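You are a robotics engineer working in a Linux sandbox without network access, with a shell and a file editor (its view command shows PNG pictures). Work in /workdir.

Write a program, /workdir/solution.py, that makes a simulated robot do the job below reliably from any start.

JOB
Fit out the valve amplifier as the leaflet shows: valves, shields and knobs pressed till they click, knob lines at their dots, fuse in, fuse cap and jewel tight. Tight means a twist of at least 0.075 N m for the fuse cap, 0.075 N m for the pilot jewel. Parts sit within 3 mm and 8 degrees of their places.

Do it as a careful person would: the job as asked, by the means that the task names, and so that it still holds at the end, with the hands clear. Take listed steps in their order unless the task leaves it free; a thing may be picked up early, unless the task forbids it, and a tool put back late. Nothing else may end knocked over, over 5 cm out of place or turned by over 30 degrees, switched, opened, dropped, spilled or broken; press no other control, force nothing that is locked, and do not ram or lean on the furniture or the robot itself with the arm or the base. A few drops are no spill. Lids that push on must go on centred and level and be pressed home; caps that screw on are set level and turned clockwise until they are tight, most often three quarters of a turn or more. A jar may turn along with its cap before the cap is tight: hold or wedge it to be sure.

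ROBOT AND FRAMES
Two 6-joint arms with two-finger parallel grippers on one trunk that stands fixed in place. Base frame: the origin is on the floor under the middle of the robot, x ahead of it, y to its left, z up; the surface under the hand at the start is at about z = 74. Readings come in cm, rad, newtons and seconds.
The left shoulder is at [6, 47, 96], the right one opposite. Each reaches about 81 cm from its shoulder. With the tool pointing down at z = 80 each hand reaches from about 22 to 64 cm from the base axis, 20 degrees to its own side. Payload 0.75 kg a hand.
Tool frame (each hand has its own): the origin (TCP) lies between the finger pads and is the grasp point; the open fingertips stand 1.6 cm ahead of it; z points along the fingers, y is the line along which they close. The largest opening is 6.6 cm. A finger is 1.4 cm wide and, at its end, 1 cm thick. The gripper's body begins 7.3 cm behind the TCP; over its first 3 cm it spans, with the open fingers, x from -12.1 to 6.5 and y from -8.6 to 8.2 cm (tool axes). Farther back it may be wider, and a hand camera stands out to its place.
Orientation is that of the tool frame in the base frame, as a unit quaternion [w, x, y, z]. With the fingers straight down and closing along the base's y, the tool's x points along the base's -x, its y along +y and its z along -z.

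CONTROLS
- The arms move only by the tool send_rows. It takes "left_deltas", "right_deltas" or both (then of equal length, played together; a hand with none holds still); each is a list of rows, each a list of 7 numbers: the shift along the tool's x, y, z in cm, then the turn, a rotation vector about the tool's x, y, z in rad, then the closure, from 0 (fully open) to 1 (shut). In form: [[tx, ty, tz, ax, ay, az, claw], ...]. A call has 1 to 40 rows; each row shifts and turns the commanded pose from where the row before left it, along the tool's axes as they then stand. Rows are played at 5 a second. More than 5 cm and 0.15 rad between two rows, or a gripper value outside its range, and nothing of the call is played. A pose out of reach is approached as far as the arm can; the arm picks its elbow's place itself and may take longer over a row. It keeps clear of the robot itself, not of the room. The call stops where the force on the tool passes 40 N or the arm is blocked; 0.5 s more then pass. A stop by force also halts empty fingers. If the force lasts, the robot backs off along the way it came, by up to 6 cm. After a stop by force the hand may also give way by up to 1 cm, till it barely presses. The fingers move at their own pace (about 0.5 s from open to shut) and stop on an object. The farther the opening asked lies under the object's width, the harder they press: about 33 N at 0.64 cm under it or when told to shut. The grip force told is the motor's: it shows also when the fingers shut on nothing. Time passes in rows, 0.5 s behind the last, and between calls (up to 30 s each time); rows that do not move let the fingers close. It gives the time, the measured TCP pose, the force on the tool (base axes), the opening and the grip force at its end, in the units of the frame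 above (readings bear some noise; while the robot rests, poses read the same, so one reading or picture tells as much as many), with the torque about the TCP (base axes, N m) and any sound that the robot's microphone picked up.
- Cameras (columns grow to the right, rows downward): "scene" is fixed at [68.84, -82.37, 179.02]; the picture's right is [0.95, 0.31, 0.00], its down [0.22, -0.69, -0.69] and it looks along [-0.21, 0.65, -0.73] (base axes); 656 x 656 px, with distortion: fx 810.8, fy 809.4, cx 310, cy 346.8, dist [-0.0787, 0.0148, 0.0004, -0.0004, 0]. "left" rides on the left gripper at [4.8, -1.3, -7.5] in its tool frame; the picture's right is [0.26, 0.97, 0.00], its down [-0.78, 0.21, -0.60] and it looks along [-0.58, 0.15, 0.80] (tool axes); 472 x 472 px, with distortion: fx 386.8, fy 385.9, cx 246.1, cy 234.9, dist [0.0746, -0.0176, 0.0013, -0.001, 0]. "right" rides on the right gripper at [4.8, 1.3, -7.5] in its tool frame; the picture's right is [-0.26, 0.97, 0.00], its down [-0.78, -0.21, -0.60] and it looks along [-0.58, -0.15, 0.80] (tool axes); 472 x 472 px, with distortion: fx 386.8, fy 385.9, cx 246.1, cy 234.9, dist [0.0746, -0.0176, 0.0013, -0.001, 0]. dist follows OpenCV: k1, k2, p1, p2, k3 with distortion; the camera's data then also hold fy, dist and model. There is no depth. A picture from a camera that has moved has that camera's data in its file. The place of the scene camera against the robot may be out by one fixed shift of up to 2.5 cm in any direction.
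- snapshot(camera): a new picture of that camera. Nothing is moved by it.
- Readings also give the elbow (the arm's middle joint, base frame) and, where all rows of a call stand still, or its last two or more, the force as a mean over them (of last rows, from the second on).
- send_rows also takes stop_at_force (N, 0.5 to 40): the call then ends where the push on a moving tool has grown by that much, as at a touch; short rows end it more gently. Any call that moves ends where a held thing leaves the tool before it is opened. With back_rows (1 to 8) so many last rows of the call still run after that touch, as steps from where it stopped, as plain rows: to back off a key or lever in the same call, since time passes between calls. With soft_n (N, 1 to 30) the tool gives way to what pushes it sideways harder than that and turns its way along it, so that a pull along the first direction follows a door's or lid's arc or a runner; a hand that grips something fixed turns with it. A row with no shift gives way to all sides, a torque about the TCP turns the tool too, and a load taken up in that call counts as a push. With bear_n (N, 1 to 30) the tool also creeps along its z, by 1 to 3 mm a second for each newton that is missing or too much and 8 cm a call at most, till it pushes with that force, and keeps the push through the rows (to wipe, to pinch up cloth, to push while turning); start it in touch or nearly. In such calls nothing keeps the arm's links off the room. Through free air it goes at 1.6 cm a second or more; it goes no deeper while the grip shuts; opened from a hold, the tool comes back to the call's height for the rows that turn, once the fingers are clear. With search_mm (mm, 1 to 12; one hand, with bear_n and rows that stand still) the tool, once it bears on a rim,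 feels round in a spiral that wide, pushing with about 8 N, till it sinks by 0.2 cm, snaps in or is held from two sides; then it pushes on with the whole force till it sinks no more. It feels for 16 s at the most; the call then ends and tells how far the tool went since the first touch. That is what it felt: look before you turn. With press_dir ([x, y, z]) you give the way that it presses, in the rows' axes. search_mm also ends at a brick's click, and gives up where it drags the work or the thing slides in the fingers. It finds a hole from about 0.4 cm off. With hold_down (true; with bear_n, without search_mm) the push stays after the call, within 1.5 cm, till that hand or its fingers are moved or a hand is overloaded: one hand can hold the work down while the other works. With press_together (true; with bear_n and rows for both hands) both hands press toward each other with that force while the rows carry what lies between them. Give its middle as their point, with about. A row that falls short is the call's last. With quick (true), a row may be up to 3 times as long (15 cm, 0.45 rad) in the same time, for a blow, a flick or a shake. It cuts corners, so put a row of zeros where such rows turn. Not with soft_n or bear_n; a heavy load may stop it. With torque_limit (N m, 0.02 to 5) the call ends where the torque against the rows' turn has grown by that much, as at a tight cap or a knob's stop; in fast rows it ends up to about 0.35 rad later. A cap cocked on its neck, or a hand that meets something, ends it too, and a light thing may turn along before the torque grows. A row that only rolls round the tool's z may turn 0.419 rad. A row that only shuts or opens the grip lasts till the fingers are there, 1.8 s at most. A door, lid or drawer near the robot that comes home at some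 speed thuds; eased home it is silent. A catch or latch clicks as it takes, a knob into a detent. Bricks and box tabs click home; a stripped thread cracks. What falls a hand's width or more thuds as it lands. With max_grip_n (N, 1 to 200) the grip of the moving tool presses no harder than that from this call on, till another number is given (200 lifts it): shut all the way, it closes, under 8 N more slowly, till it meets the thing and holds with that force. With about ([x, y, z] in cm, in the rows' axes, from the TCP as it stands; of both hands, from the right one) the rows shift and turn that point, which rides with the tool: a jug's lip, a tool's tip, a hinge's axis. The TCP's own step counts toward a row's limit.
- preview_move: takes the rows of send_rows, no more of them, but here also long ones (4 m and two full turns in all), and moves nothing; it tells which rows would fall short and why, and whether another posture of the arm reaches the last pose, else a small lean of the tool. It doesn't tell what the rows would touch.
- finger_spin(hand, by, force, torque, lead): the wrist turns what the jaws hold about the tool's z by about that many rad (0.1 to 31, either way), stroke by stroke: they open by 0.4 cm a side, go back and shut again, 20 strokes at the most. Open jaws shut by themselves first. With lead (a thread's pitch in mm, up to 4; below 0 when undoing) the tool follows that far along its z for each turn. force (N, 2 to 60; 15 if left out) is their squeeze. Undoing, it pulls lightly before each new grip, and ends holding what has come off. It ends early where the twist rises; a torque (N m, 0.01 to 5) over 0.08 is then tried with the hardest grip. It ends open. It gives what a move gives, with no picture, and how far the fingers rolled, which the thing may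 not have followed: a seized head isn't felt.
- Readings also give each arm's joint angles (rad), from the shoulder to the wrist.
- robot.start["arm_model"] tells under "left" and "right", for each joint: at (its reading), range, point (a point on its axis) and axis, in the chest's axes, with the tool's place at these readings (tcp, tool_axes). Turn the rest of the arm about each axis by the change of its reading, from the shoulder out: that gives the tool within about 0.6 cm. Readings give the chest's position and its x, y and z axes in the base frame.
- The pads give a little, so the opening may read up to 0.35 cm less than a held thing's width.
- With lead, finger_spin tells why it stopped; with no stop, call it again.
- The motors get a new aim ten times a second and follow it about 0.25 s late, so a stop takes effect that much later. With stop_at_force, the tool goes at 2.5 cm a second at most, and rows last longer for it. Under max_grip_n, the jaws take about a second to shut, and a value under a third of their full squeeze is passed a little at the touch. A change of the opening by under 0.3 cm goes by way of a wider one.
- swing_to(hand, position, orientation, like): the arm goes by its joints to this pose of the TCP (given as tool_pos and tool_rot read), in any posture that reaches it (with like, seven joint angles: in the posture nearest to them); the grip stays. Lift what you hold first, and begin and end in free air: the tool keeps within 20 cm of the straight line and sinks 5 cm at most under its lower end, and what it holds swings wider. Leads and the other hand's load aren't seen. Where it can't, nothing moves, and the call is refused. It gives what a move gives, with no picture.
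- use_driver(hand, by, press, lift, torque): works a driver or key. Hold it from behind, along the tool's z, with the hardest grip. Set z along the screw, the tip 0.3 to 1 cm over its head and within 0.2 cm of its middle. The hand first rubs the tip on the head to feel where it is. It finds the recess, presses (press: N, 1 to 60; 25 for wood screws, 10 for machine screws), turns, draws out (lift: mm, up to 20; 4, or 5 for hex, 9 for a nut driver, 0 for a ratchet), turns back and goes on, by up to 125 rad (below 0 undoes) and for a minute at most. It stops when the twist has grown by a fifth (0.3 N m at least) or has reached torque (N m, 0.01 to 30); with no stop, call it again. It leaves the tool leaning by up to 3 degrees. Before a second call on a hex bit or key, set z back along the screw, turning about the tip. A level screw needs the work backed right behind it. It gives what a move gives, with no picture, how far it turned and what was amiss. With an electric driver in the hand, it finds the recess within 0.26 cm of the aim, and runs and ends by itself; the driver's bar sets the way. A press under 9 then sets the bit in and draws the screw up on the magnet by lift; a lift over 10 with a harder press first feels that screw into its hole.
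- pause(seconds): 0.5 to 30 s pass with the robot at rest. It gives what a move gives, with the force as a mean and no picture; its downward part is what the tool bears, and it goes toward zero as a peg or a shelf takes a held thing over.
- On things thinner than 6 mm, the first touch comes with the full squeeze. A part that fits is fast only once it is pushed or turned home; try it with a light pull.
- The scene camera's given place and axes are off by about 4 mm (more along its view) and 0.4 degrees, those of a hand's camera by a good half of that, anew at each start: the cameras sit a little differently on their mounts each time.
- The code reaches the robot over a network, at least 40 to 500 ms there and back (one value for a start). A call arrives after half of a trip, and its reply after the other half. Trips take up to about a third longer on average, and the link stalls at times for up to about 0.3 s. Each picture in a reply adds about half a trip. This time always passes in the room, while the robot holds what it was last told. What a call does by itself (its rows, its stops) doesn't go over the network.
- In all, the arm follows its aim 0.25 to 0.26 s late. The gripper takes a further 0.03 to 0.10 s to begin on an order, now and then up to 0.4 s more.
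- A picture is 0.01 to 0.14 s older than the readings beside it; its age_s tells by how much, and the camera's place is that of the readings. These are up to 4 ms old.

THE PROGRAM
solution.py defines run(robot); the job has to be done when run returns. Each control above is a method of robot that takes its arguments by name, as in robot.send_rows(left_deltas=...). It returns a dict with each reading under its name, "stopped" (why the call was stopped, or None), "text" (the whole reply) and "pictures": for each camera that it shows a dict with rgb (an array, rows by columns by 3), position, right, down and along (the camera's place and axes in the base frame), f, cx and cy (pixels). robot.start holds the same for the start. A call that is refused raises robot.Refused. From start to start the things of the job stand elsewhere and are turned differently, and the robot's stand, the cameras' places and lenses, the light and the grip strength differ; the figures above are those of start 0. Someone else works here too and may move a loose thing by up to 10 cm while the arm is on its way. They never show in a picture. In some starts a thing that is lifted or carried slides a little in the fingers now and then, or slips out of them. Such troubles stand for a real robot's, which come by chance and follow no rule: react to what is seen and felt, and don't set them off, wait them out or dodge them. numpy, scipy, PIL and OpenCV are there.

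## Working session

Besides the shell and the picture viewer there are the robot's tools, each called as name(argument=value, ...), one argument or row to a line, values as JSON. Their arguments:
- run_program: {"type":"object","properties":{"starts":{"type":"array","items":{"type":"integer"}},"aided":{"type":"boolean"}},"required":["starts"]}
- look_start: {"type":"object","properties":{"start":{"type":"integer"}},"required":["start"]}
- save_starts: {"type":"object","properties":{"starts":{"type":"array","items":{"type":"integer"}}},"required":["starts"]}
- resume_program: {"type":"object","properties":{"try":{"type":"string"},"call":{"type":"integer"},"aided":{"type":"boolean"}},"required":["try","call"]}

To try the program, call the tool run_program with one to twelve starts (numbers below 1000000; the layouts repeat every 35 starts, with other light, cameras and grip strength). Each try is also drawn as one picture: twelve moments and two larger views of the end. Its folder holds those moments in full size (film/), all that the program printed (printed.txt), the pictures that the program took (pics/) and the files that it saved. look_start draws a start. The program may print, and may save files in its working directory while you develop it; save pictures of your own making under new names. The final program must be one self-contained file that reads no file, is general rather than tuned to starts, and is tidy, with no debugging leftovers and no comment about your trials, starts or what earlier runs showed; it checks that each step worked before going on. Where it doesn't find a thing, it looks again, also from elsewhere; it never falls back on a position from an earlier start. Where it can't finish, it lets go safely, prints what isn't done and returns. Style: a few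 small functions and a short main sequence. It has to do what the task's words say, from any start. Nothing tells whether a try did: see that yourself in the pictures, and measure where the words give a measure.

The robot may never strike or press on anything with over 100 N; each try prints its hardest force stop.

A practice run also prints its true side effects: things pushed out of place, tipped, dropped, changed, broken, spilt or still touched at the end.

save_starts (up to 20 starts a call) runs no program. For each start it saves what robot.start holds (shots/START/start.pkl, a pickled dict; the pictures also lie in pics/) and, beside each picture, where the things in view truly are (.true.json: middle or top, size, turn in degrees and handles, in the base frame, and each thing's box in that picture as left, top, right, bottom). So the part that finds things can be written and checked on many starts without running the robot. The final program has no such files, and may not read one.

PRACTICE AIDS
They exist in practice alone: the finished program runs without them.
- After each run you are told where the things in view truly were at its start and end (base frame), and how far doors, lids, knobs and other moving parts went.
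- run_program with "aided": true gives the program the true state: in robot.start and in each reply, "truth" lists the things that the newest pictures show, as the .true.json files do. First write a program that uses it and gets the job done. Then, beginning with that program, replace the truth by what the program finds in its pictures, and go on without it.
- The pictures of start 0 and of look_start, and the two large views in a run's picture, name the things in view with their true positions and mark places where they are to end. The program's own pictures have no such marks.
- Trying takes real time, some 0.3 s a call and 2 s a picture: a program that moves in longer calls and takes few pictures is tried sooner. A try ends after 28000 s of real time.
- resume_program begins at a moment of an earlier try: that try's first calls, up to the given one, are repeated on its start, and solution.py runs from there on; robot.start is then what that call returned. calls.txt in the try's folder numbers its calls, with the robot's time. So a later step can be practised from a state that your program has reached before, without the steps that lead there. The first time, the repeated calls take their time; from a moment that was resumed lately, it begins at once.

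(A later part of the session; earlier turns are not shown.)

```bash
cd /workdir && cat src/d_shape.py src/e_world.py src/f_move.py
```

```text
# ---------------------------------------------------------------- round shapes and their edges in a picture

def dome(radius, start, top):
    return [(radius * np.cos(a), start + (top - start) * np.sin(a)) for a in np.arange(0, 90, 18) * DEG] + [(0, top)]


class Shape:
    """A body of revolution: (radius, height) corners from foot to top, rings that mark it, a core seen through it."""

    def __init__(self, profile, rings=(), core=(0, 0, 0)):
        self.profile = corner = np.array(profile, float)
        self.radius, self.height = corner.max(0)
        along = np.diff(corner, axis=0)
        length = norm(along, axis=1)
        along /= length[:, None]
        normal, spacing = along[:, ::-1] * [1, -1], min(0.4, 0.12 + self.height / 20, self.radius / 2)
        self.sides = np.array([[*(corner[i] + along[i] * length[i] * (k + 0.5) / n), *normal[i]]
                               for i in range(len(along)) if normal[i, 0] > 0.2
                               for n in [max(1, round(length[i] / spacing))] for k in range(n)]
                              + [[core[0], h, 1, 0] for h in np.arange(*core[1:], spacing)])
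        rims = [(*corner[i + 1], *normal[i], *normal[i + 1]) for i in range(len(along) - 1)]
        rims += [(*ring, *ring[2:]) for ring in rings]
        self.rims = np.array([[*rim, 2 * np.pi * (k + 0.5) / n, i >= len(along) - 1] for i, rim in enumerate(rims)
                              for n in [round(2 * np.pi * rim[0] / spacing) + 3] for k in range(n)])
        self.levels = np.linspace(0, self.height, 80)
        self.girth = np.array([max(np.interp(h, b[:, 1], b[:, 0]) for b in (corner[i:i + 2] for i in range(len(along)))
                                   if b[0, 1] <= h <= b[1, 1]) for h in self.levels])
        self.thickness = 2 * self.radius_at(self.height / 2)

    def radius_at(self, height):
        return np.interp(height, self.levels, self.girth, -1, -1)

    def edges(self, pose, eye):
        """Points and directions of the edges that the shape at this pose shows to an eye."""
        ex, ey, up = place(inv(pose), [eye])[0]
        out = max(np.hypot(ex, ey), 1e-6)
        r, h, nr, nh = self.sides.T
        cos = (r - nh * (up - h) / nr) / out
        end_on = (nh == 0) & (out ** 2 < r ** 2 + (0.17 * (up - h)) ** 2)
        r, h, nr, nh, cos = (np.tile(v[(abs(cos) < 0.95) & ~end_on], 2) for v in (r, h, nr, nh, cos))
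        sin = np.sqrt(1 - cos ** 2) * np.repeat([1, -1], len(cos) // 2)
        points, ways = np.c_[r * cos, r * sin, h], np.c_[-nh * cos, -nh * sin, nr]
        r, h, ar, ah, br, bh, angle, mark = self.rims.T
        cos, sin = np.cos(angle), np.sin(angle)
        below, above = (a * (out * cos - r) + b * (up - h) > 0 for a, b in ((ar, ah), (br, bh)))
        sharp, convex = (ar * br + ah * bh < 0.8) | (mark > 0), ar * bh - ah * br > 0
        seen = (below & above & sharp) | ((below != above) & convex)
        points = np.r_[points, np.c_[r * cos, r * sin, h][seen]]
        ways = np.r_[ways, np.c_[-sin, cos, 0 * r][seen]]
        rays = [out, 0, up] - points
        probes = points + rays / norm(rays, axis=1)[:, None] * np.geomspace(0.15, 6, 10)[:, None, None]
        seen = (np.hypot(probes[..., 0], probes[..., 1]) > self.radius_at(probes[..., 2]) - 0.04).all(0)
        seen |= np.hypot(*points.T[:2]) < self.radius_at(points[:, 2]) - 0.2 - 9 * (ways[:, 2] < 1)
        frame = pose @ turn('z', np.arctan2(ey, ex))
        return place(frame, points[seen]), ways[seen] @ frame[:3, :3].T


def big_valve(top):
    return Shape([(0, 0), (0.9, 0), (0.97, 0.3), (0.97, 1.1), (1.6, 1.1), (1.6, 3.1), (1.48, 3.15),
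                  *dome(1.48, top - 1.3, top)], core=(0.93, 4.2, top - 2.3))


SHAPES = {
    'rectifier': big_valve(9.3),
    'power': big_valve(7.9),
    'preamp': Shape([(0, 0), (0.62, 0), (0.62, 0.7), (1.05, 0.7), *dome(1.05, 4.6, 5.5)], core=(0.67, 1.9, 3.6)),
    'shield': Shape([(0, 0), (1.3, 0), (1.3, 6.2), (0, 6.2)], [(0.7, 6.2, 0, 1)]),
    'fuse': Shape([(0, 0), (0.3, 0), (0.3, 3.2), (0, 3.2)], [(0.3, 0.6, 1, 0), (0.3, 2.6, 1, 0)]),
    'cap': Shape([(0, 0), (1.03, 0), (1.03, 2.05), (0.927, 2.22), (0, 2.22)], [(0.62, 0, 0, -1)]),
    'jewel': Shape([(0, 0), (1.04, 0), (1.04, 1.38), (0.76, 1.38), (0.76, 1.62), (0.39, 2.12), (0, 2.12)]),
    'knob': Shape([(0, 0), (1.3, 0), (1.3, 0.3), (1.0, 0.3), (1.0, 1.7), (0, 1.7)], [(0.3, 0, 0, -1)]),
}


RACK_TOP, RACK_HALF = 75.6, (8.5, 14.4)
LEAFLET_FACE, LEAFLET_HALF = turn('x', 61 * DEG) @ shift(21, 15.2), (21, 15.2)


# ---------------------------------------------------------------- what stands where

# Seats on the chassis in the leaflet's order, with the height of the rim and that of the seated part's foot.
Seat = namedtuple('Seat', 'kind x y rim foot')
SEATS = [Seat(*seat) for seat in (
         [('rectifier', -4.2, 5.8, 1.15, 0.0), ('power', 0.8, 5.8, 1.15, 0.0), ('power', 5.6, 5.8, 1.15, 0.0)]
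         + [('preamp', x, 0.2, 0.97, 0.2) for x in (-4.2, 2.8, 9.8)]
         + [('shield', x, 0.2, 0.97, 0.12) for x in (-4.2, 2.8, 9.8)]
         + [('fuse', -11.0, -0.4, 2.15, 0.3), ('cap', -11.0, -0.4, 2.05, 1.35), ('jewel', -11.2, -5.8, 1.05, 0.3)]
         + [('knob', -6.2 + 4.5 * i, -5.8, 1.1, 0.1) for i in range(5)])]
BIG, SCREWED, TURNED = ('rectifier', 'power'), ('cap', 'jewel'), ('cap', 'jewel', 'knob')
# Holes in the rack: kind, the x of each, their y and their depth.
RACK_HOLES = [(kind, (-5.65, 0, 5.65), y, depth) for kind, y, depth in
              [('rectifier', 12, 1.1), ('power', 12, 1.1), ('preamp', 2.4, 0.7)]] + [('fuse', (0,), -2.4, 1.2)]
SOCKET_RADIUS = {'rectifier': 1.6, 'power': 1.6, 'preamp': 1.15, 'fuse': 0.65, 'jewel': 0.7, 'knob': 0.3}


class Part:
    def __init__(self, kind, pose):
        self.kind, self.pose, self.seat, self.done = kind, pose, None, False
        self.tries, self.torques = 0, []

    @property
    def shape(self):
        return SHAPES[self.kind]

    @property
    def middle(self):
        return (self.pose @ shift(z=self.shape.height / 2))[:3, 3]

    @property
    def lying(self):
        return abs(self.pose[2, 2]) < 0.5

    @property
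    def solid(self):
        return cylinder(self.pose, self.shape.radius, self.shape.height)


def box(frame, low, high, rounded=False):
    return inv(frame @ shift(*np.add(low, high) / 2)), np.subtract(high, low) / 2, rounded


def cylinder(frame, radius, height):
    return box(frame, [-radius, -radius, 0], [radius, radius, height], True)


def clearance(solids, points, reach=3.0):
    """Distance of points from the nearest solid, negative inside, and at most reach."""
    flat = np.float32(points).reshape(-1, 3)
    least = np.full(len(flat), reach, np.float32)
    if len(flat):
        low, high, flat = flat.min(0), flat.max(0), np.ascontiguousarray(flat.T)
        for into, half, rounded in solids:
            if (abs(into[:3] @ [*(low + high) / 2, 1]) < abs(into[:3, :3]) @ (high - low) / 2 + half + reach).all():
                x, y, z = np.float32(into[:3, :3]) @ flat + np.float32(into[:3, 3:])
                a, b, c = np.float32(half)
                side = np.sqrt(x * x + y * y) - a if rounded else np.maximum(abs(x) - a, abs(y) - b)
                least = np.minimum(least, np.maximum(side, abs(z) - c))
    return least.reshape(np.shape(points)[:-1])


class World:
    """The robot's arms and all that has been seen on the bench."""

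    def __init__(self, robot):
        self.rig = Rig(robot.start)
        self.arms = {hand: Arm(robot, self.rig, hand) for hand in SIDE}
        self.parts, self.ghosts, self.failures, self.lost_at = [], [], [], None
        self.table = self.rack = self.leaflet = None
        self.rig.x[24:] = 60, -15, -45 * DEG

    def seat(self, seat):
        return self.rig.chassis() @ shift(seat.x, seat.y, seat.foot)

    def seated(self, seat):
        return next((part for part in self.parts if part.seat == seat), None)

    def loose(self, kind):
        return [part for part in self.parts if part.kind == kind and not part.seat]

    def furniture(self):
        """The chassis, the leaflet and the wall; what is not yet found gets generous room."""
        chassis = self.rig.chassis()
        solids = [box(shift(), [-30, -70, 80], [19, 70, 87]), box(chassis, [-14, -9, -6], [14, 9, 0]),
                  box(chassis, [-13.3, 2.3, 0], [-7.3, 9, 5.8]), box(chassis, [8.3, 3.3, 0], [13.5, 8.7, 4.6])]
        if self.leaflet is None:
            solids.append(box(chassis @ shift(0, 11, -6) @ turn('x', 61 * DEG), [-22, 0, -20], [40, 33, 0]))
        else:
            solids.append(box(self.leaflet @ LEAFLET_FACE, [-21, -15.2, -4], [21, 15.2, 0]))
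        table = chassis @ shift(-26, -3, -4.1) if self.table is None else self.table
        return solids + [box(table, [-70, 27.3, 10], [70, 40, 15.5]), box(table, [-70, 32.5, -2], [70, 60, 90])]

    def fixtures(self):
        return self.furniture() + [cylinder(self.rig.chassis() @ shift(x, y), SOCKET_RADIUS[kind], rim)
                                   for kind, x, y, rim, _ in SEATS if kind in SOCKET_RADIUS]

    def solids(self, skip=None):
        half = np.add(RACK_HALF, 0.15)
        rack = [] if self.rack is None else [box(self.rack, [*-half, -2], [*half, 0])]
        return self.fixtures() + rack + [part.solid for part in self.parts if part is not skip and part.pose is not None]

    def slack(self, poses, opening, skip=None, floor=TABLE, load=None, extra=()):
        """The room to spare about the hand, and about the points of its load, at each of these tool poses."""
        points, need = hand_points(opening)
        if load is not None:
            points, need = np.r_[points, load], np.r_[need, np.zeros(len(load))]
        points = place(poses, points)
        return (np.minimum(clearance(self.solids(skip) + list(extra), points), points[..., 2] - floor) - need).min(-1)


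# ---------------------------------------------------------------- getting about

SAFE_HEIGHT = 85.0  # no loose part stands taller


class Trouble(Exception):
    """A step did not work out."""


def strain(q):
    """How awkward postures are; infinite where the arm can't take them."""
    bend, margin = q[..., 2] - ELBOW_SET, np.minimum(q - JOINT_MIN, JOINT_MAX - q).min(-1)
    cost = (0.3 * q[..., 3] ** 2 + 0.04 * q[..., 5] ** 2 + 4 * np.maximum(0.6 - bend, 0)
            + 3 * np.maximum(0.45 - q[..., 4], 0) + 20 * np.maximum(0.12 - margin, 0))
    return np.where((bend > 0.22) & (margin > 0.015) & (q[..., 4] > 0.14) & (abs(q[..., 3]) < 1.9), cost, np.inf)


def moved_by(arm, pose, way):
    """The pose shifted, and drawn toward the shoulder as far as the arm's length demands."""
    pose = shift(*way) @ pose
    wrist = pose[:3, 3] - HAND * pose[:3, 2] - shoulder(arm.hand)
    return shift(*wrist * min(0.0, 60.3 / norm(wrist) - 1)) @ pose


def load_points(arm):
    if arm.part is None:
        return None
    shape = arm.part.shape
    angle, height = grid(np.arange(6) * np.pi / 3, np.linspace(0, shape.height, 4)).T
    return place(arm.hold, np.c_[shape.radius * np.cos(angle), shape.radius * np.sin(angle), height])


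def way_out(world, arm, pose, opening):
    """Poses that lead straight from a pose to above everything: upward if there is room, else the roomiest way."""
    slant, bearing = (grid([25, 50, 70], np.arange(0, 360, 30)) * DEG).T
    load, options = load_points(arm), []
    for way in [UP, -pose[:3, 2], *(turn('z', bearing) @ turn('y', slant))[:, :3, 2]]:
        poses = np.array([moved_by(arm, pose, way * far) for far in np.arange(0, 36, 1.2)])
        clear = world.slack(poses, opening, arm.part, SAFE_HEIGHT, load) > 0.8
        poses = poses[:clear.argmax() + 1 if clear.any() else None]
        room = np.minimum(world.slack(poses, opening, arm.part, TABLE, load), 0.4)
        worst = (room[1:].min(initial=0.4) + room.mean()) / 2
        options.append((worst - 0.15 * (1 - way[2]) - 9 * (not clear.any()), -len(options), poses))
        if options[0][0] > 0.35:
            break
    return max(options)[2]


def find_path(world, arm, goal, opening):
    """Postures that lead up from where the hand is, across over everything, and down to the goal."""
    load, home, wide = load_points(arm), arm.joints(home_pose(arm.hand)), max(arm.opening, opening)
    others = [box(other.pose, [-13, -10, -26], [8, 10, 3]) for other in world.arms.values() if other is not arm]
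    ends = way_out(world, arm, arm.pose, arm.opening), way_out(world, arm, goal, opening)

    def room(path):
        steps = np.concatenate([np.linspace(a, b, 2 + int(abs(b - a).max() / 0.05)) for a, b in zip(path, path[1:])])
        return world.slack(arm.rig.tool(arm.hand, steps), wide, arm.part, SAFE_HEIGHT, load, others).min()

    options = []
    for via, extra in grid([0, 1], [0, 2, 4, 7]):
        up, down = (list(arm.joints(np.array([*poses, *(moved_by(arm, poses[-1], 1.5 * UP * (i + 1)) for i in range(extra))])))
                    for poses in ends)
        across = [up[-1]] + [np.r_[home[:5], (up[-1][5] + down[-1][5]) / 2]] * via + [down[-1]]
        options.append((min(room(across), 0.7), -len(options), up[1:], across[1:], down[-2::-1]))
        if options[-1][0] >= 0.7:
            break
    spare, _, *path = max(options)
    if spare < min(0.0, world.slack(arm.pose, wide, arm.part, TABLE)) - 0.3:
        raise Trouble('no free way')
    return path


def travel(world, arm, goal, opening=None):
    for other in world.arms.values():
        if other is not arm and norm(other.pose[:3, 3] - home_pose(other.hand)[:3, 3]) > 4:
            go(world, other, home_pose(other.hand))
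    go(world, arm, goal, opening)


def go(world, arm, goal, opening=None):
    """Take the hand to a pose; with opening, set its fingers once it is up and clear."""
    up, across, down = find_path(world, arm, goal, opening or arm.opening)
    arrived = not up or arm.follow(up, 1.5, rest=0)
    if opening:
        arm.claw = 1 - opening / 6.6
    if not (arrived and arm.follow(across, 3.0 if arm.part else 4.0) and (not down or arm.follow(down, 1.5))):
        raise Trouble('the arm was stopped on its way')


def home_pose(hand):
    return shift(25, -36 * SIDE[hand], 107) @ turn('z', 30 * DEG * SIDE[hand]) @ turn('y', np.pi)


def look_at(world, target, distance, earlier=(), hands=SIDE, wide=False, tilt=27 * DEG):
    """Take a picture of a point from a new direction; wide is for calibrating, with the wrist in a new posture."""
    slant, bearing, roll = (grid([5, 18, 30, 42, 54], np.arange(0, 360, 30), np.arange(0, 360, 20)) * DEG).T
    cameras = (shift(*target) @ turn('z', bearing) @ turn('y', slant) @ shift(z=distance) @ turn('x', np.pi)
               @ turn('z', roll) @ turn('x', -10 * DEG))
    rays = target + (cameras[:, :3, 3] - target) * np.linspace(0.15, 0.7, 10)[:, None, None]
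    base, options = 3 * (slant - tilt) ** 2 + 4 * (clearance(world.solids(), rays).min(0) < 0.8), []
    for view in earlier:
        near = norm(cameras[:, :3, 3] - target - distance * unit(view.pose[:3, 3] - target), axis=1) / distance
        base = base + 3 * np.exp(-(near / 0.45) ** 2)
    for hand in hands:
        arm, poses = world.arms[hand], cameras @ inv(world.rig.eye(hand))
        q = arm.joints(poses)
        cost = base + 0.5 * strain(q) + 0.1 * abs(q - arm.q).sum(-1)
        for view in earlier:
            cost = cost + 3 * wide * (view.hand == hand) * np.exp(-((q - view.q)[:, 3:] ** 2).sum(-1))
        best = np.argsort(cost)[:150]
        free = world.slack(poses[best], 6.6, None, SAFE_HEIGHT) > 1.0
        options += [(cost[i], i, arm.hand, poses[i]) for i in best[free] if cost[i] < np.inf][:1]
    if not options:
        return look_at(world, target, distance + 3, earlier, hands, wide, tilt) if distance < 29 else None
    *_, hand, pose = min(options, key=lambda option: option[0])
    travel(world, world.arms[hand], pose, 6.6)
    return world.arms[hand].look(wide)
```

```bash
cd /workdir && cat src/g_see.py src/h_find.py
```

```text
# ---------------------------------------------------------------- finding shapes in pictures

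def in_sight(view, points, solids):
    """Which points the view shows, with neither fingers nor solids in front of them."""
    rays = view.pose[:3, 3] - points
    probes = points + rays / norm(rays, axis=1)[:, None] * np.r_[0.1, 0.8:16:1.2][:, None, None]
    return view.shows(points) & (clearance(solids, probes, 0.1) > -0.15).all(0)


def fit(shape, pose, views, frame, spread, solids=(), rounds=3):
    """Move a shape about a frame, within spread (cm, rad), till its edges meet those seen; gives pose and score."""
    spread, rng, moved = np.array(spread, float), np.random.default_rng(0), np.zeros(6)
    for k in range(rounds):
        now, width = frame @ step(moved) @ inv(frame) @ pose, spread * 0.45 ** k
        slopes, profiles, count, offsets = [], [], 0, np.arange(-60, 61) * 0.5 * (2 if k == 0 else 1)
        for view in views:
            points, ways = shape.edges(now, view.pose[:3, 3])
            seen, count = in_sight(view, points, solids), count + len(points)
            points, (uv, normal, way) = points[seen], view.across(points[seen], ways[seen])
            nudges = [place(frame @ step(moved + d) @ inv(step(moved)) @ inv(frame), points) for d in np.eye(6) * 1e-3]
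            slopes.append(((view.pixels(np.array(nudges)) - uv) * normal).sum(-1).T * 1e3)
            u, v = np.moveaxis(uv[:, None] + offsets[:, None] * normal[:, None], -1, 0)
            profiles.append(map_coordinates(view.edges, [way[:, None] + 0 * u, v, u], np.float32, order=1) / 255)
        slopes, profiles = np.concatenate(slopes) / (offsets[1] - offsets[0]), np.concatenate(profiles)
        if len(profiles) < 12:
            return pose, 0.0
        best, rows = np.zeros(6), np.arange(len(profiles))
        for scale in (1.0, 0.5, 0.25):
            blur = max(0.6, 0.12 * scale * np.median(norm(slopes * width, axis=1)))
            smooth = gaussian_filter1d(profiles, blur)
            tries = best + np.r_[np.zeros((1, 6)), rng.normal(size=(250, 6))] * width * scale
            scores = smooth[rows, np.clip(np.rint(tries @ slopes.T).astype(int) + 60, 0, 120)].mean(1)
            ranks = np.argsort(scores * np.exp(-0.01 * (((moved + tries) / (spread + 1e-9)) ** 2).sum(1)))
            best = tries[ranks[-1]] if scale > 0.25 else tries[ranks[-4:]].mean(0)
        moved += best
    score = profiles[rows, np.clip(np.rint(slopes @ best).astype(int) + 60, 0, 120)].sum() / (max(len(rows), 0.35 * count) + 10)
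    return frame @ step(moved) @ inv(frame) @ pose, float(score)


def scan(shape, poses, shifts, views, solids=()):
    """How well the widened edges of the views suit a shape at each of some poses under each of some shifts."""
    scores = np.zeros((len(poses), len(shifts)))
    for view in views:
        for score, pose in zip(scores, poses):
            points, ways = shape.edges(pose, view.pose[:3, 3])
            seen = np.flatnonzero(in_sight(view, points, solids))
            few = seen[::1 + len(seen) // 80]
            hits = view.sample(view.coarse, points[few] + shifts[:, None], view.across(points[few], ways[few])[2])
            score += hits.sum(1) / (len(few) + 10) / 128
    return scores / len(views)


def apart(shape, poses, others):
    """How far the end of a shape that moves most is shifted from one pose to another."""
    return norm(place(poses - others, [[0, 0, 0], [0, 0, shape.height]]), axis=-1).max(-1)


def best_few(shape, poses, scores, count):
    """The poses with the highest scores that differ clearly from each other."""
    for _ in range(count):
        best = poses[np.unravel_index(scores.argmax(), scores.shape)]
        scores = np.where(apart(shape, poses, best) < 0.5, -9, scores)
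        yield best


def find_chassis(world):
    """Look about till the chassis shows, with its labels where they belong."""
    rig, views = world.rig, []
    rig.spread[24:, 24:] += np.diag([3, 3, 0.2]) ** 2
    for spot in [(58, -15), (56, -6), (58, -26), (64, -15), (48, -15)]:
        for view in filter(None, [look_at(world, np.array([*spot, PLATE]), 34, views, ['right'])]):
            views.append(view)
            guess, rig.x[24:] = rig.x[24:].copy(), find_board(view, redness(view.rgb), plate_pattern(3), PLATE, 3, spot)[1]
            if rig.learn(view, True):
                return views
            rig.x[24:] = guess
    raise Trouble('the chassis was not found')


def calibrate(world, hand, count):
    """Look at the labels from ever other sides till so many pictures have shown them well."""
    views = []
    for x, distance in [(-5, 28), (3, 24), (-4, 20), (5, 20), (-6, 26), (0, 22), (-8, 24), (-6, 30), (-7, 26), (-3, 30)]:
        x, distance = (min(x, -5), max(distance, 24)) if hand == 'left' else (x, distance)
        views += filter(None, [look_at(world, (world.rig.chassis() @ shift(x, -3))[:3, 3], distance, views[-4:], [hand], True)])
        if sum(view.labels > 0 for view in views) == count:
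            return [view for view in views if view.labels]
    raise Trouble(f'the {hand} camera does not make out the labels on the chassis')


# ---------------------------------------------------------------- the survey of the bench

def fit_board(views, images, pose, face, half, spread, solids):
    """Slide and turn a rectangle on the table till it holds what is bright in the images, and only that."""
    rng, best = np.random.default_rng(0), np.zeros(3)
    along = np.linspace(-0.95, 0.95, 14)
    rim = np.r_[grid(along, [-1, 1], [0]), grid([-1, 1], along, [0])]
    for k in range(9):
        band = (abs(rim) == 1) * rim * max(0.25, 2.5 * 0.7 ** k)
        points = place(face, np.r_[rim * [*half, 0] - band, rim * [*half, 0] + band])
        tries = best + np.r_[np.zeros((1, 3)), rng.normal(size=(300, 3))] * spread * 0.65 ** k
        score, spots = 0, place(pose @ shift(*tries.T[:2]) @ turn('z', tries[:, 2]), points)
        for view, image in zip(views, images):
            seen = view.sample(view.free, spots) & in_sight(view, spots[0], solids)
            inside, outside = np.split(np.where(seen, view.sample(image, spots), np.nan), 2, axis=1)
            score = score + np.nansum(inside - outside, 1)
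        best = tries[np.argsort(score)[-3:]].mean(0)
    return pose @ shift(*best[:2]) @ turn('z', best[2])


def tint(view, warm, cool, low, high):
    """How much one colour channel outweighs another."""
    warm, cool = np.float32(view.rgb[..., warm]), np.float32(view.rgb[..., cool])
    return np.clip((warm - cool) / (warm + cool + 40), low, high)


def find_furniture(world, views):
    solids, guess = world.furniture()[1:4], world.rig.chassis() @ shift(-26.5, 4.5, RACK_TOP - PLATE)
    world.rack = fit_board(views, [tint(view, 1, 2, 0.03, 0.16) for view in views], guess, shift(), RACK_HALF,
                           [1.5, 4, 0.1], solids)
    world.table = world.rack
    world.leaflet = fit_board(views, [tint(view, 0, 1, -0.06, 0.05) for view in views],
                              world.rack @ shift(19, 9.5, TABLE - RACK_TOP), LEAFLET_FACE, LEAFLET_HALF, [2, 1.2, 0.05], solids)


def support(world, points):
    """The height of what a thing would rest on at these places."""
    on_rack = (abs(place(inv(world.rack), points)[..., :2]) < np.add(RACK_HALF, 0.6)).all(-1)
    on_plate = (abs(place(inv(world.rig.chassis()), points)[..., :2]) < (14, 9)).all(-1)
    return np.where(on_plate, PLATE, np.where(on_rack, RACK_TOP, TABLE))


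def hole_distance(world, points):
    holes = place(world.rack, [(x, y, 0) for _, xs, y, _ in RACK_HOLES for x in xs])
    return norm((points[..., None, :] - holes)[..., :2], axis=-1).min(-1)


def table_margin(world, points):
    """How far inside the table's edges points lie."""
    x, y, _ = np.moveaxis(place(inv(world.table), points), -1, 0)
    return np.minimum(np.minimum(y + 22, 31 - y), 0.65 * x + 0.76 * y + 20)


def bench(world, spacing, wide=False):
    """Places where a loose part may be: on and about the rack, or with wide also far off and on the chassis."""
    spots = place(world.table, grid(np.arange(-32 if wide else -26, 44, spacing), np.arange(-22, 30, spacing), [0]))
    spots = spots[table_margin(world, spots) > 0]
    spots[:, 2] = support(world, spots)
    (x, y, _), leaflet_x = place(inv(world.rig.chassis()), spots).T, place(inv(world.leaflet), spots)[:, 0]
    beside, before = (leaflet_x < -0.5) & (spots[:, 2] < PLATE), (x < 14) & (y < 9)
    return spots[(clearance(world.furniture(), spots + UP) > 0.5) & (beside | (before & wide))]


def resting(kind, tilt, yaw):
    """The pose of a part that stands, lies or stands on its head at the origin."""
    shape = SHAPES[kind]
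    lift = shape.thickness / 2 if tilt == 90 else shape.height / 2
    return turn('z', yaw) @ shift(z=lift) @ turn('y', tilt * DEG) @ shift(z=-shape.height / 2)


def sightings(world, views, spots):
    solids = world.furniture()
    return np.array([in_sight(view, spots + UP, solids) & (norm(spots - view.pose[:3, 3], axis=1) < 42) for view in views])


def busy_tiles(world, views, spots):
    """The places that show edges in most views, tile by tile, with the views that show them."""
    busy, free = (np.array([view.sample(getattr(view, name), spots + UP) for view in views]) for name in ('busy', 'free'))
    spots = spots[((busy & free).sum(0) >= np.maximum(2, 0.6 * free.sum(0)))
                  & (clearance([part.solid for part in world.parts], spots + UP) > 0.6)]
    spots = spots[hole_distance(world, spots) > 1.2]
    tiles, numbers = [], spots // [6, 6, 1] @ [1, 100, 10000]
    for tile in (spots[numbers == number] for number in np.unique(numbers)):
        seen = sightings(world, views, tile)
        best = np.argsort(0.005 * norm([view.pose[:3, 3] - tile[0] for view in views], axis=1) - seen.mean(1))[:6]
        tiles.append((tile, [(views[i], seen[i]) for i in best if seen[i].any()]))
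    return [tile for tile in tiles if len(tile[1]) >= 2]


def sweep(kind, tilt, tiles, views, count):
    """The parts of a kind, at a tilt, whose edges would best match those in the pictures."""
    shape, found, parts = SHAPES[kind], [], []
    for yaw in np.arange(0, 360, 20 if shape.height > 4 else 30) * DEG if tilt == 90 else [0]:
        rest = resting(kind, tilt, yaw)
        for spots, sights in tiles:
            middle, total, weight = spots.mean(0), 0, 0.7
            for view, seen in sights:
                points, ways = shape.edges(shift(*middle) @ rest, view.pose[:3, 3])
                points, ways = points[::1 + len(points) // 50], ways[::1 + len(points) // 50]
                hits = view.sample(view.coarse, points + (spots - middle)[:, None], view.across(points, ways)[2])
                total, weight = total + seen * hits.mean(1), weight + seen
            score = total / weight / 128
            for _ in range(3):
                best = score.argmax()
                found.append((score[best], spots[best], rest))
                score[norm(spots - spots[best], axis=1) < 1.8] = -9
    half = shift(z=shape.height / 2)
    for score, spot, rest in sorted(found, key=lambda f: -f[0]):
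        part = Part(kind, shift(*spot) @ rest)
        if len(parts) < 20 and all(norm(part.middle - other.middle) > 1.8 for _, other in parts):
            parts += [(score, part)] + [(score, Part(kind, part.pose @ half @ turn('x', np.pi) @ inv(half)))] * (tilt == 90)
    parts.sort(key=lambda pair: -pair[0] - 0.6 * paint(pair[1], nearest(views, pair[1].middle, 4), []))
    return [part for _, part in parts[:count * (1 + (tilt == 90))]]


def colours(part, views, solids, height, depth):
    """Brightness, brownness and redness of the side that a part shows, at a height and a depth under its skin."""
    angle, height = grid(np.arange(16) * np.pi / 8, height + np.array([-0.3, 0, 0.3])).T
    circle, found = np.c_[np.cos(angle), np.sin(angle), 0 * angle], []
    skin = place(part.pose, (1 - depth) * part.shape.radius_at(height)[:, None] * circle + height[:, None] * UP)
    for view in views:
        facing = circle @ unit(place(inv(part.pose), [view.pose[:3, 3]])[0])
        seen = in_sight(view, skin, solids) & ((facing > max(0.15, 0.6 * facing.max())) | (depth > 0.5))
        if seen.sum() > 2:
            red, green, blue = view.sample(view.rgb, skin[seen]).T + 6.0
            around = view.sample(view.rgb, skin.mean(0) + (part.shape.radius + 1.2) * circle)[:, 2] + 6.0
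            rosy = 1 - 3 * green / (red + green + blue)
            found.append((np.median(blue) / np.median(around), np.median(rosy + (red - green) / (red + green)),
                          np.percentile(rosy, 75)))
    return np.median(found, 0) if found else (0.4, 0.115, 0.1)


def paint(part, views, solids):
    """How well a part's colours suit its kind, as a bonus or a penalty for its score."""
    if part.kind in BIG:
        brown = colours(part, views, solids, 2.4, 0.03)[1]
        part.look = 0, brown  #DBG
        return np.clip((brown - 0.115) * (2 if part.kind == 'rectifier' else -2), -0.12, 0.04)
    bright, _, red = colours(part, views, solids, {'knob': 1.2, 'cap': 1.2, 'jewel': 1.7}.get(part.kind, 2.0), 0.7)
    if part.kind in ('knob', 'cap'):
        bright = colours(part, views, solids, 1.0, 0.05)[0]
    part.look = bright, red  #DBG
    bonus = {'cap': 0.38 - bright, 'jewel': red - 0.15}.get(part.kind, min(bright - 0.4, 0.15 - red, 0.0))
    return np.clip(bonus, -0.15, 0.04)


def nearest(views, point, count):
    return sorted((view for view in views if view.shows(point[None])[0]), key=lambda view: norm(view.pose[:3, 3] - point))[:count]


def knob_line(view, pose):
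    """The angle from a knob's y axis to the line on its top, and how clear the line is."""
    grey = np.log(view.flat(np.float32(view.rgb).mean(2), pose @ shift(z=1.74), 1.6, 1.6, 40) + 5)
    dark = cv2.morphologyEx(cv2.GaussianBlur(grey, (0, 0), 1), cv2.MORPH_BLACKHAT, cv2.getStructuringElement(2, (19, 19)))
    along, across = np.linspace(0.2, 0.82, 12), np.linspace(-0.2, 0.2, 21)

    def strips(frames, across):
        x, y, _ = np.moveaxis(place(frames, grid(across, along, [0])), -1, 0) * 40 + 64
        return map_coordinates(dark, [y, x], order=1).reshape(-1, len(along))

    angle, offset = grid(np.arange(-180, 180, 4) * DEG, np.arange(-5, 6) * 0.05).T
    clear = np.percentile(strips(turn('z', angle) @ shift(offset), [0]), 30, axis=1) * (1 - abs(offset))
    frame = turn('z', angle[clear.argmax()]) @ shift(offset[clear.argmax()])
    for _ in range(2):
        weights = np.maximum(strips(frame, across) - 0.4 * clear.max(), 1e-6)
        slope, start = np.polyfit(along, across @ weights / weights.sum(0), 1)
        frame = frame @ shift(start) @ turn('z', -slope)
    return np.arctan2(frame[1, 0], frame[0, 0]), clear.max() * (unit(place(inv(pose), [view.pose[:3, 3]])[0])[2] > 0.3)


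def likelihood(world, part):
    """How likely a part is to rest as it does, as a bonus or a penalty for its score."""
    upright, hole = part.pose[2, 2] > 0.5, hole_distance(world, part.pose[:3, 3])
    afloat = upright and part.kind in (*BIG, 'preamp') and hole < 1.2 and part.pose[2, 3] > RACK_TOP - 0.35
    buried = clearance(world.furniture(), part.middle) < 0.1
    return 0.05 * (hole < 0.5) - 0.06 * (not upright and part.kind not in (*BIG, 'knob')) - 0.3 * (afloat or buried)


def refit(world, part, views, spread=0.3):
    """Bring a resting part's pose into line with the pictures; tells how sure they make it."""
    views, solids = nearest(views, part.middle, 6), world.solids(part)
    if not views:
        return 0.0
    swing = part.lying * spread / part.shape.height ** 0.5
    part.pose, score = fit(part.shape, part.pose, views, shift(*part.middle), [spread, spread, 0.08, 0, 0, swing], solids)
    if part.kind == 'knob' and part.pose[2, 2] > 0.5:
        line, clear = max((knob_line(view, part.pose) for view in views), key=lambda found: found[1])
        part.pose = part.pose @ turn('z', line * (clear > 0.2))
    return score + paint(part, views, solids) + likelihood(world, part)


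def recapture(world, part, views, reach):
    """Find a resting part anew, within reach of its place and turned any way; tells how sure that is."""
    before, ground, short = part.pose, part.middle * [1, 1, 0] + support(world, part.middle) * UP, part.shape.height < 2.5
    yaws = np.arange(0, 2 * np.pi, 0.5 / part.shape.height)
    ways = [(90, yaw) for yaw in yaws if short or part.lying] + [(0, 0), (180, 0)] * int(short)
    poses = np.array([before] + [shift(*ground) @ resting(part.kind, *way) for way in ways])
    shifts = grid(*[np.arange(-reach, reach, 0.13)] * 2, [0])
    scores = scan(part.shape, poses, shifts, views, world.solids(part)) - 0.015 * norm(shifts, axis=1)
    found = []
    for part.pose in [before, *best_few(part.shape, shift(*shifts.T) @ poses[:, None], scores, 3)]:
        score = refit(world, part, views, 0.15)
        found.append((score - 0.02 * min(apart(part.shape, part.pose, before), 2.5), score, -len(found), part.pose))
    _, score, _, part.pose = max(found)
    return score


def follow_rack(world, views, point):
    """Move the rack and the parts on it to where the views show those of them that are near a point."""
    riders = [part for part in world.parts if part.pose is not None and support(world, part.middle) == RACK_TOP]
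    near = [part for part in riders if norm(part.middle - point) < 10]
    x, y, yaw = grid(*[np.arange(-10, 11) * 0.15] * 2, np.arange(-4, 5) * 0.02).T
    moves = shift(*point) @ shift(x, y) @ turn('z', yaw) @ shift(*-point)
    score = sum(scan(part.shape, [part.pose], place(moves, [part.middle])[:, 0] - part.middle, views, world.solids(part))[0]
                for part in near) - 0.1 * np.hypot(x, y) - 1.5 * abs(yaw)
    if len(near) > 1 and score.max() > score[len(score) // 2] + 0.15:
        LOG('rack', len(near), '%.2f %.2f' % (score.max(), score[len(score) // 2]), x[score.argmax()].round(2), y[score.argmax()].round(2), yaw[score.argmax()].round(2))  #DBG
        world.rack = moves[score.argmax()] @ world.rack
        for part in riders:
            part.pose = moves[score.argmax()] @ part.pose


def missing(world):
    """How many parts of each kind are still to be found; a big valve may turn out to be of either kind."""
    counts = Counter(seat.kind for seat in SEATS)
    counts.subtract(part.kind for part in world.parts)
    counts['rectifier'] = counts['power'] = counts['rectifier'] + counts['power']
    return +counts


def as_either_valve(world, part, views):
    """A big valve's score and pose if it is taken for each of the two kinds."""
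    before, found = (part.kind, part.pose), {}
    for part.kind in BIG:
        found[part.kind] = refit(world, part, views), part.pose
        part.pose = before[1]
    part.kind = before[0]
    return found


def sort_valves(world, views):
    """Tell the rectifier, with its taller glass and browner base, from the power valves."""
    valves = [part for part in world.parts if part.kind in BIG and not part.seat]
    fits = [as_either_valve(world, part, views) for part in valves]
    leads = [found['rectifier'][0] - found['power'][0] for found in fits]
    LOG('leads', np.round(leads, 2))  #DBG
    for i, part in enumerate(valves):
        part.kind = 'rectifier' if len(valves) == 3 and i == np.argmax(leads) else 'power'
        part.pose = fits[i][part.kind][1]


def find_parts(world, views, spots, least=0.19):
    """Add to the world those of its missing parts that the views show at these places, the surest first."""
    def wanted(part):
        axis = place(part.pose, np.linspace([0, 0, 0], [0, 0, part.shape.height], 5))
        others = [cylinder(p.pose, p.shape.thickness / 2, p.shape.height) for p in world.parts]
        ghosts = [ghost for ghost in world.ghosts if ghost.kind == part.kind and apart(part.shape, ghost.pose, part.pose) < 1]
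        return part.kind in missing(world) and not ghosts and clearance(others, axis).min() > 0.3 * part.shape.thickness

    candidates = [Part(kind, world.rack @ shift(x, y, -depth)) for kind, xs, y, depth in RACK_HOLES for x in xs]
    for tilts, enough, later in (([0], 0.3, BIG), ([], 0.28, ()), ([180, 90], least, ())):
        tiles = busy_tiles(world, views, spots) if tilts and missing(world) else []
        candidates += [part for kind, count in missing(world).items() for tilt in tilts
                       if tilt != 180 or kind in ('knob', 'cap') for part in sweep(kind, tilt, tiles, views, count + 3)]
        scored = sorted(((refit(world, part, views), part) for part in filter(wanted, candidates)), key=lambda pair: -pair[0])
        candidates = [part for score, part in scored if score > 0.08]
        for score, part in scored:
            if score > enough and part.kind not in later and wanted(part):
                part.score = score  #DBG
                world.parts.append(part)
        world.scored = scored or world.scored  #DBG
    if not set(BIG) & set(missing(world)):
        sort_valves(world, views)


def survey(world, spots, distance, views=()):
    """Add to the views till each of these places has been seen from three sides."""
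    views, marks, tried = list(views), spots[::97], 0.0
    while len(marks):
        seen = sightings(world, views, marks) if views else np.zeros((0, len(marks)), bool)
        want = np.maximum(3 - seen.sum(0) - tried, 0)
        near = norm(marks - marks[:, None], axis=-1) < 9
        best = (near @ want).argmax()
        if near[best] @ want < 4:
            break
        tried = tried + 0.6 * near[best]
        views += filter(None, [look_at(world, marks[best] + UP, distance, [v for v, s in zip(views, seen[:, best]) if s])])
    return views
```

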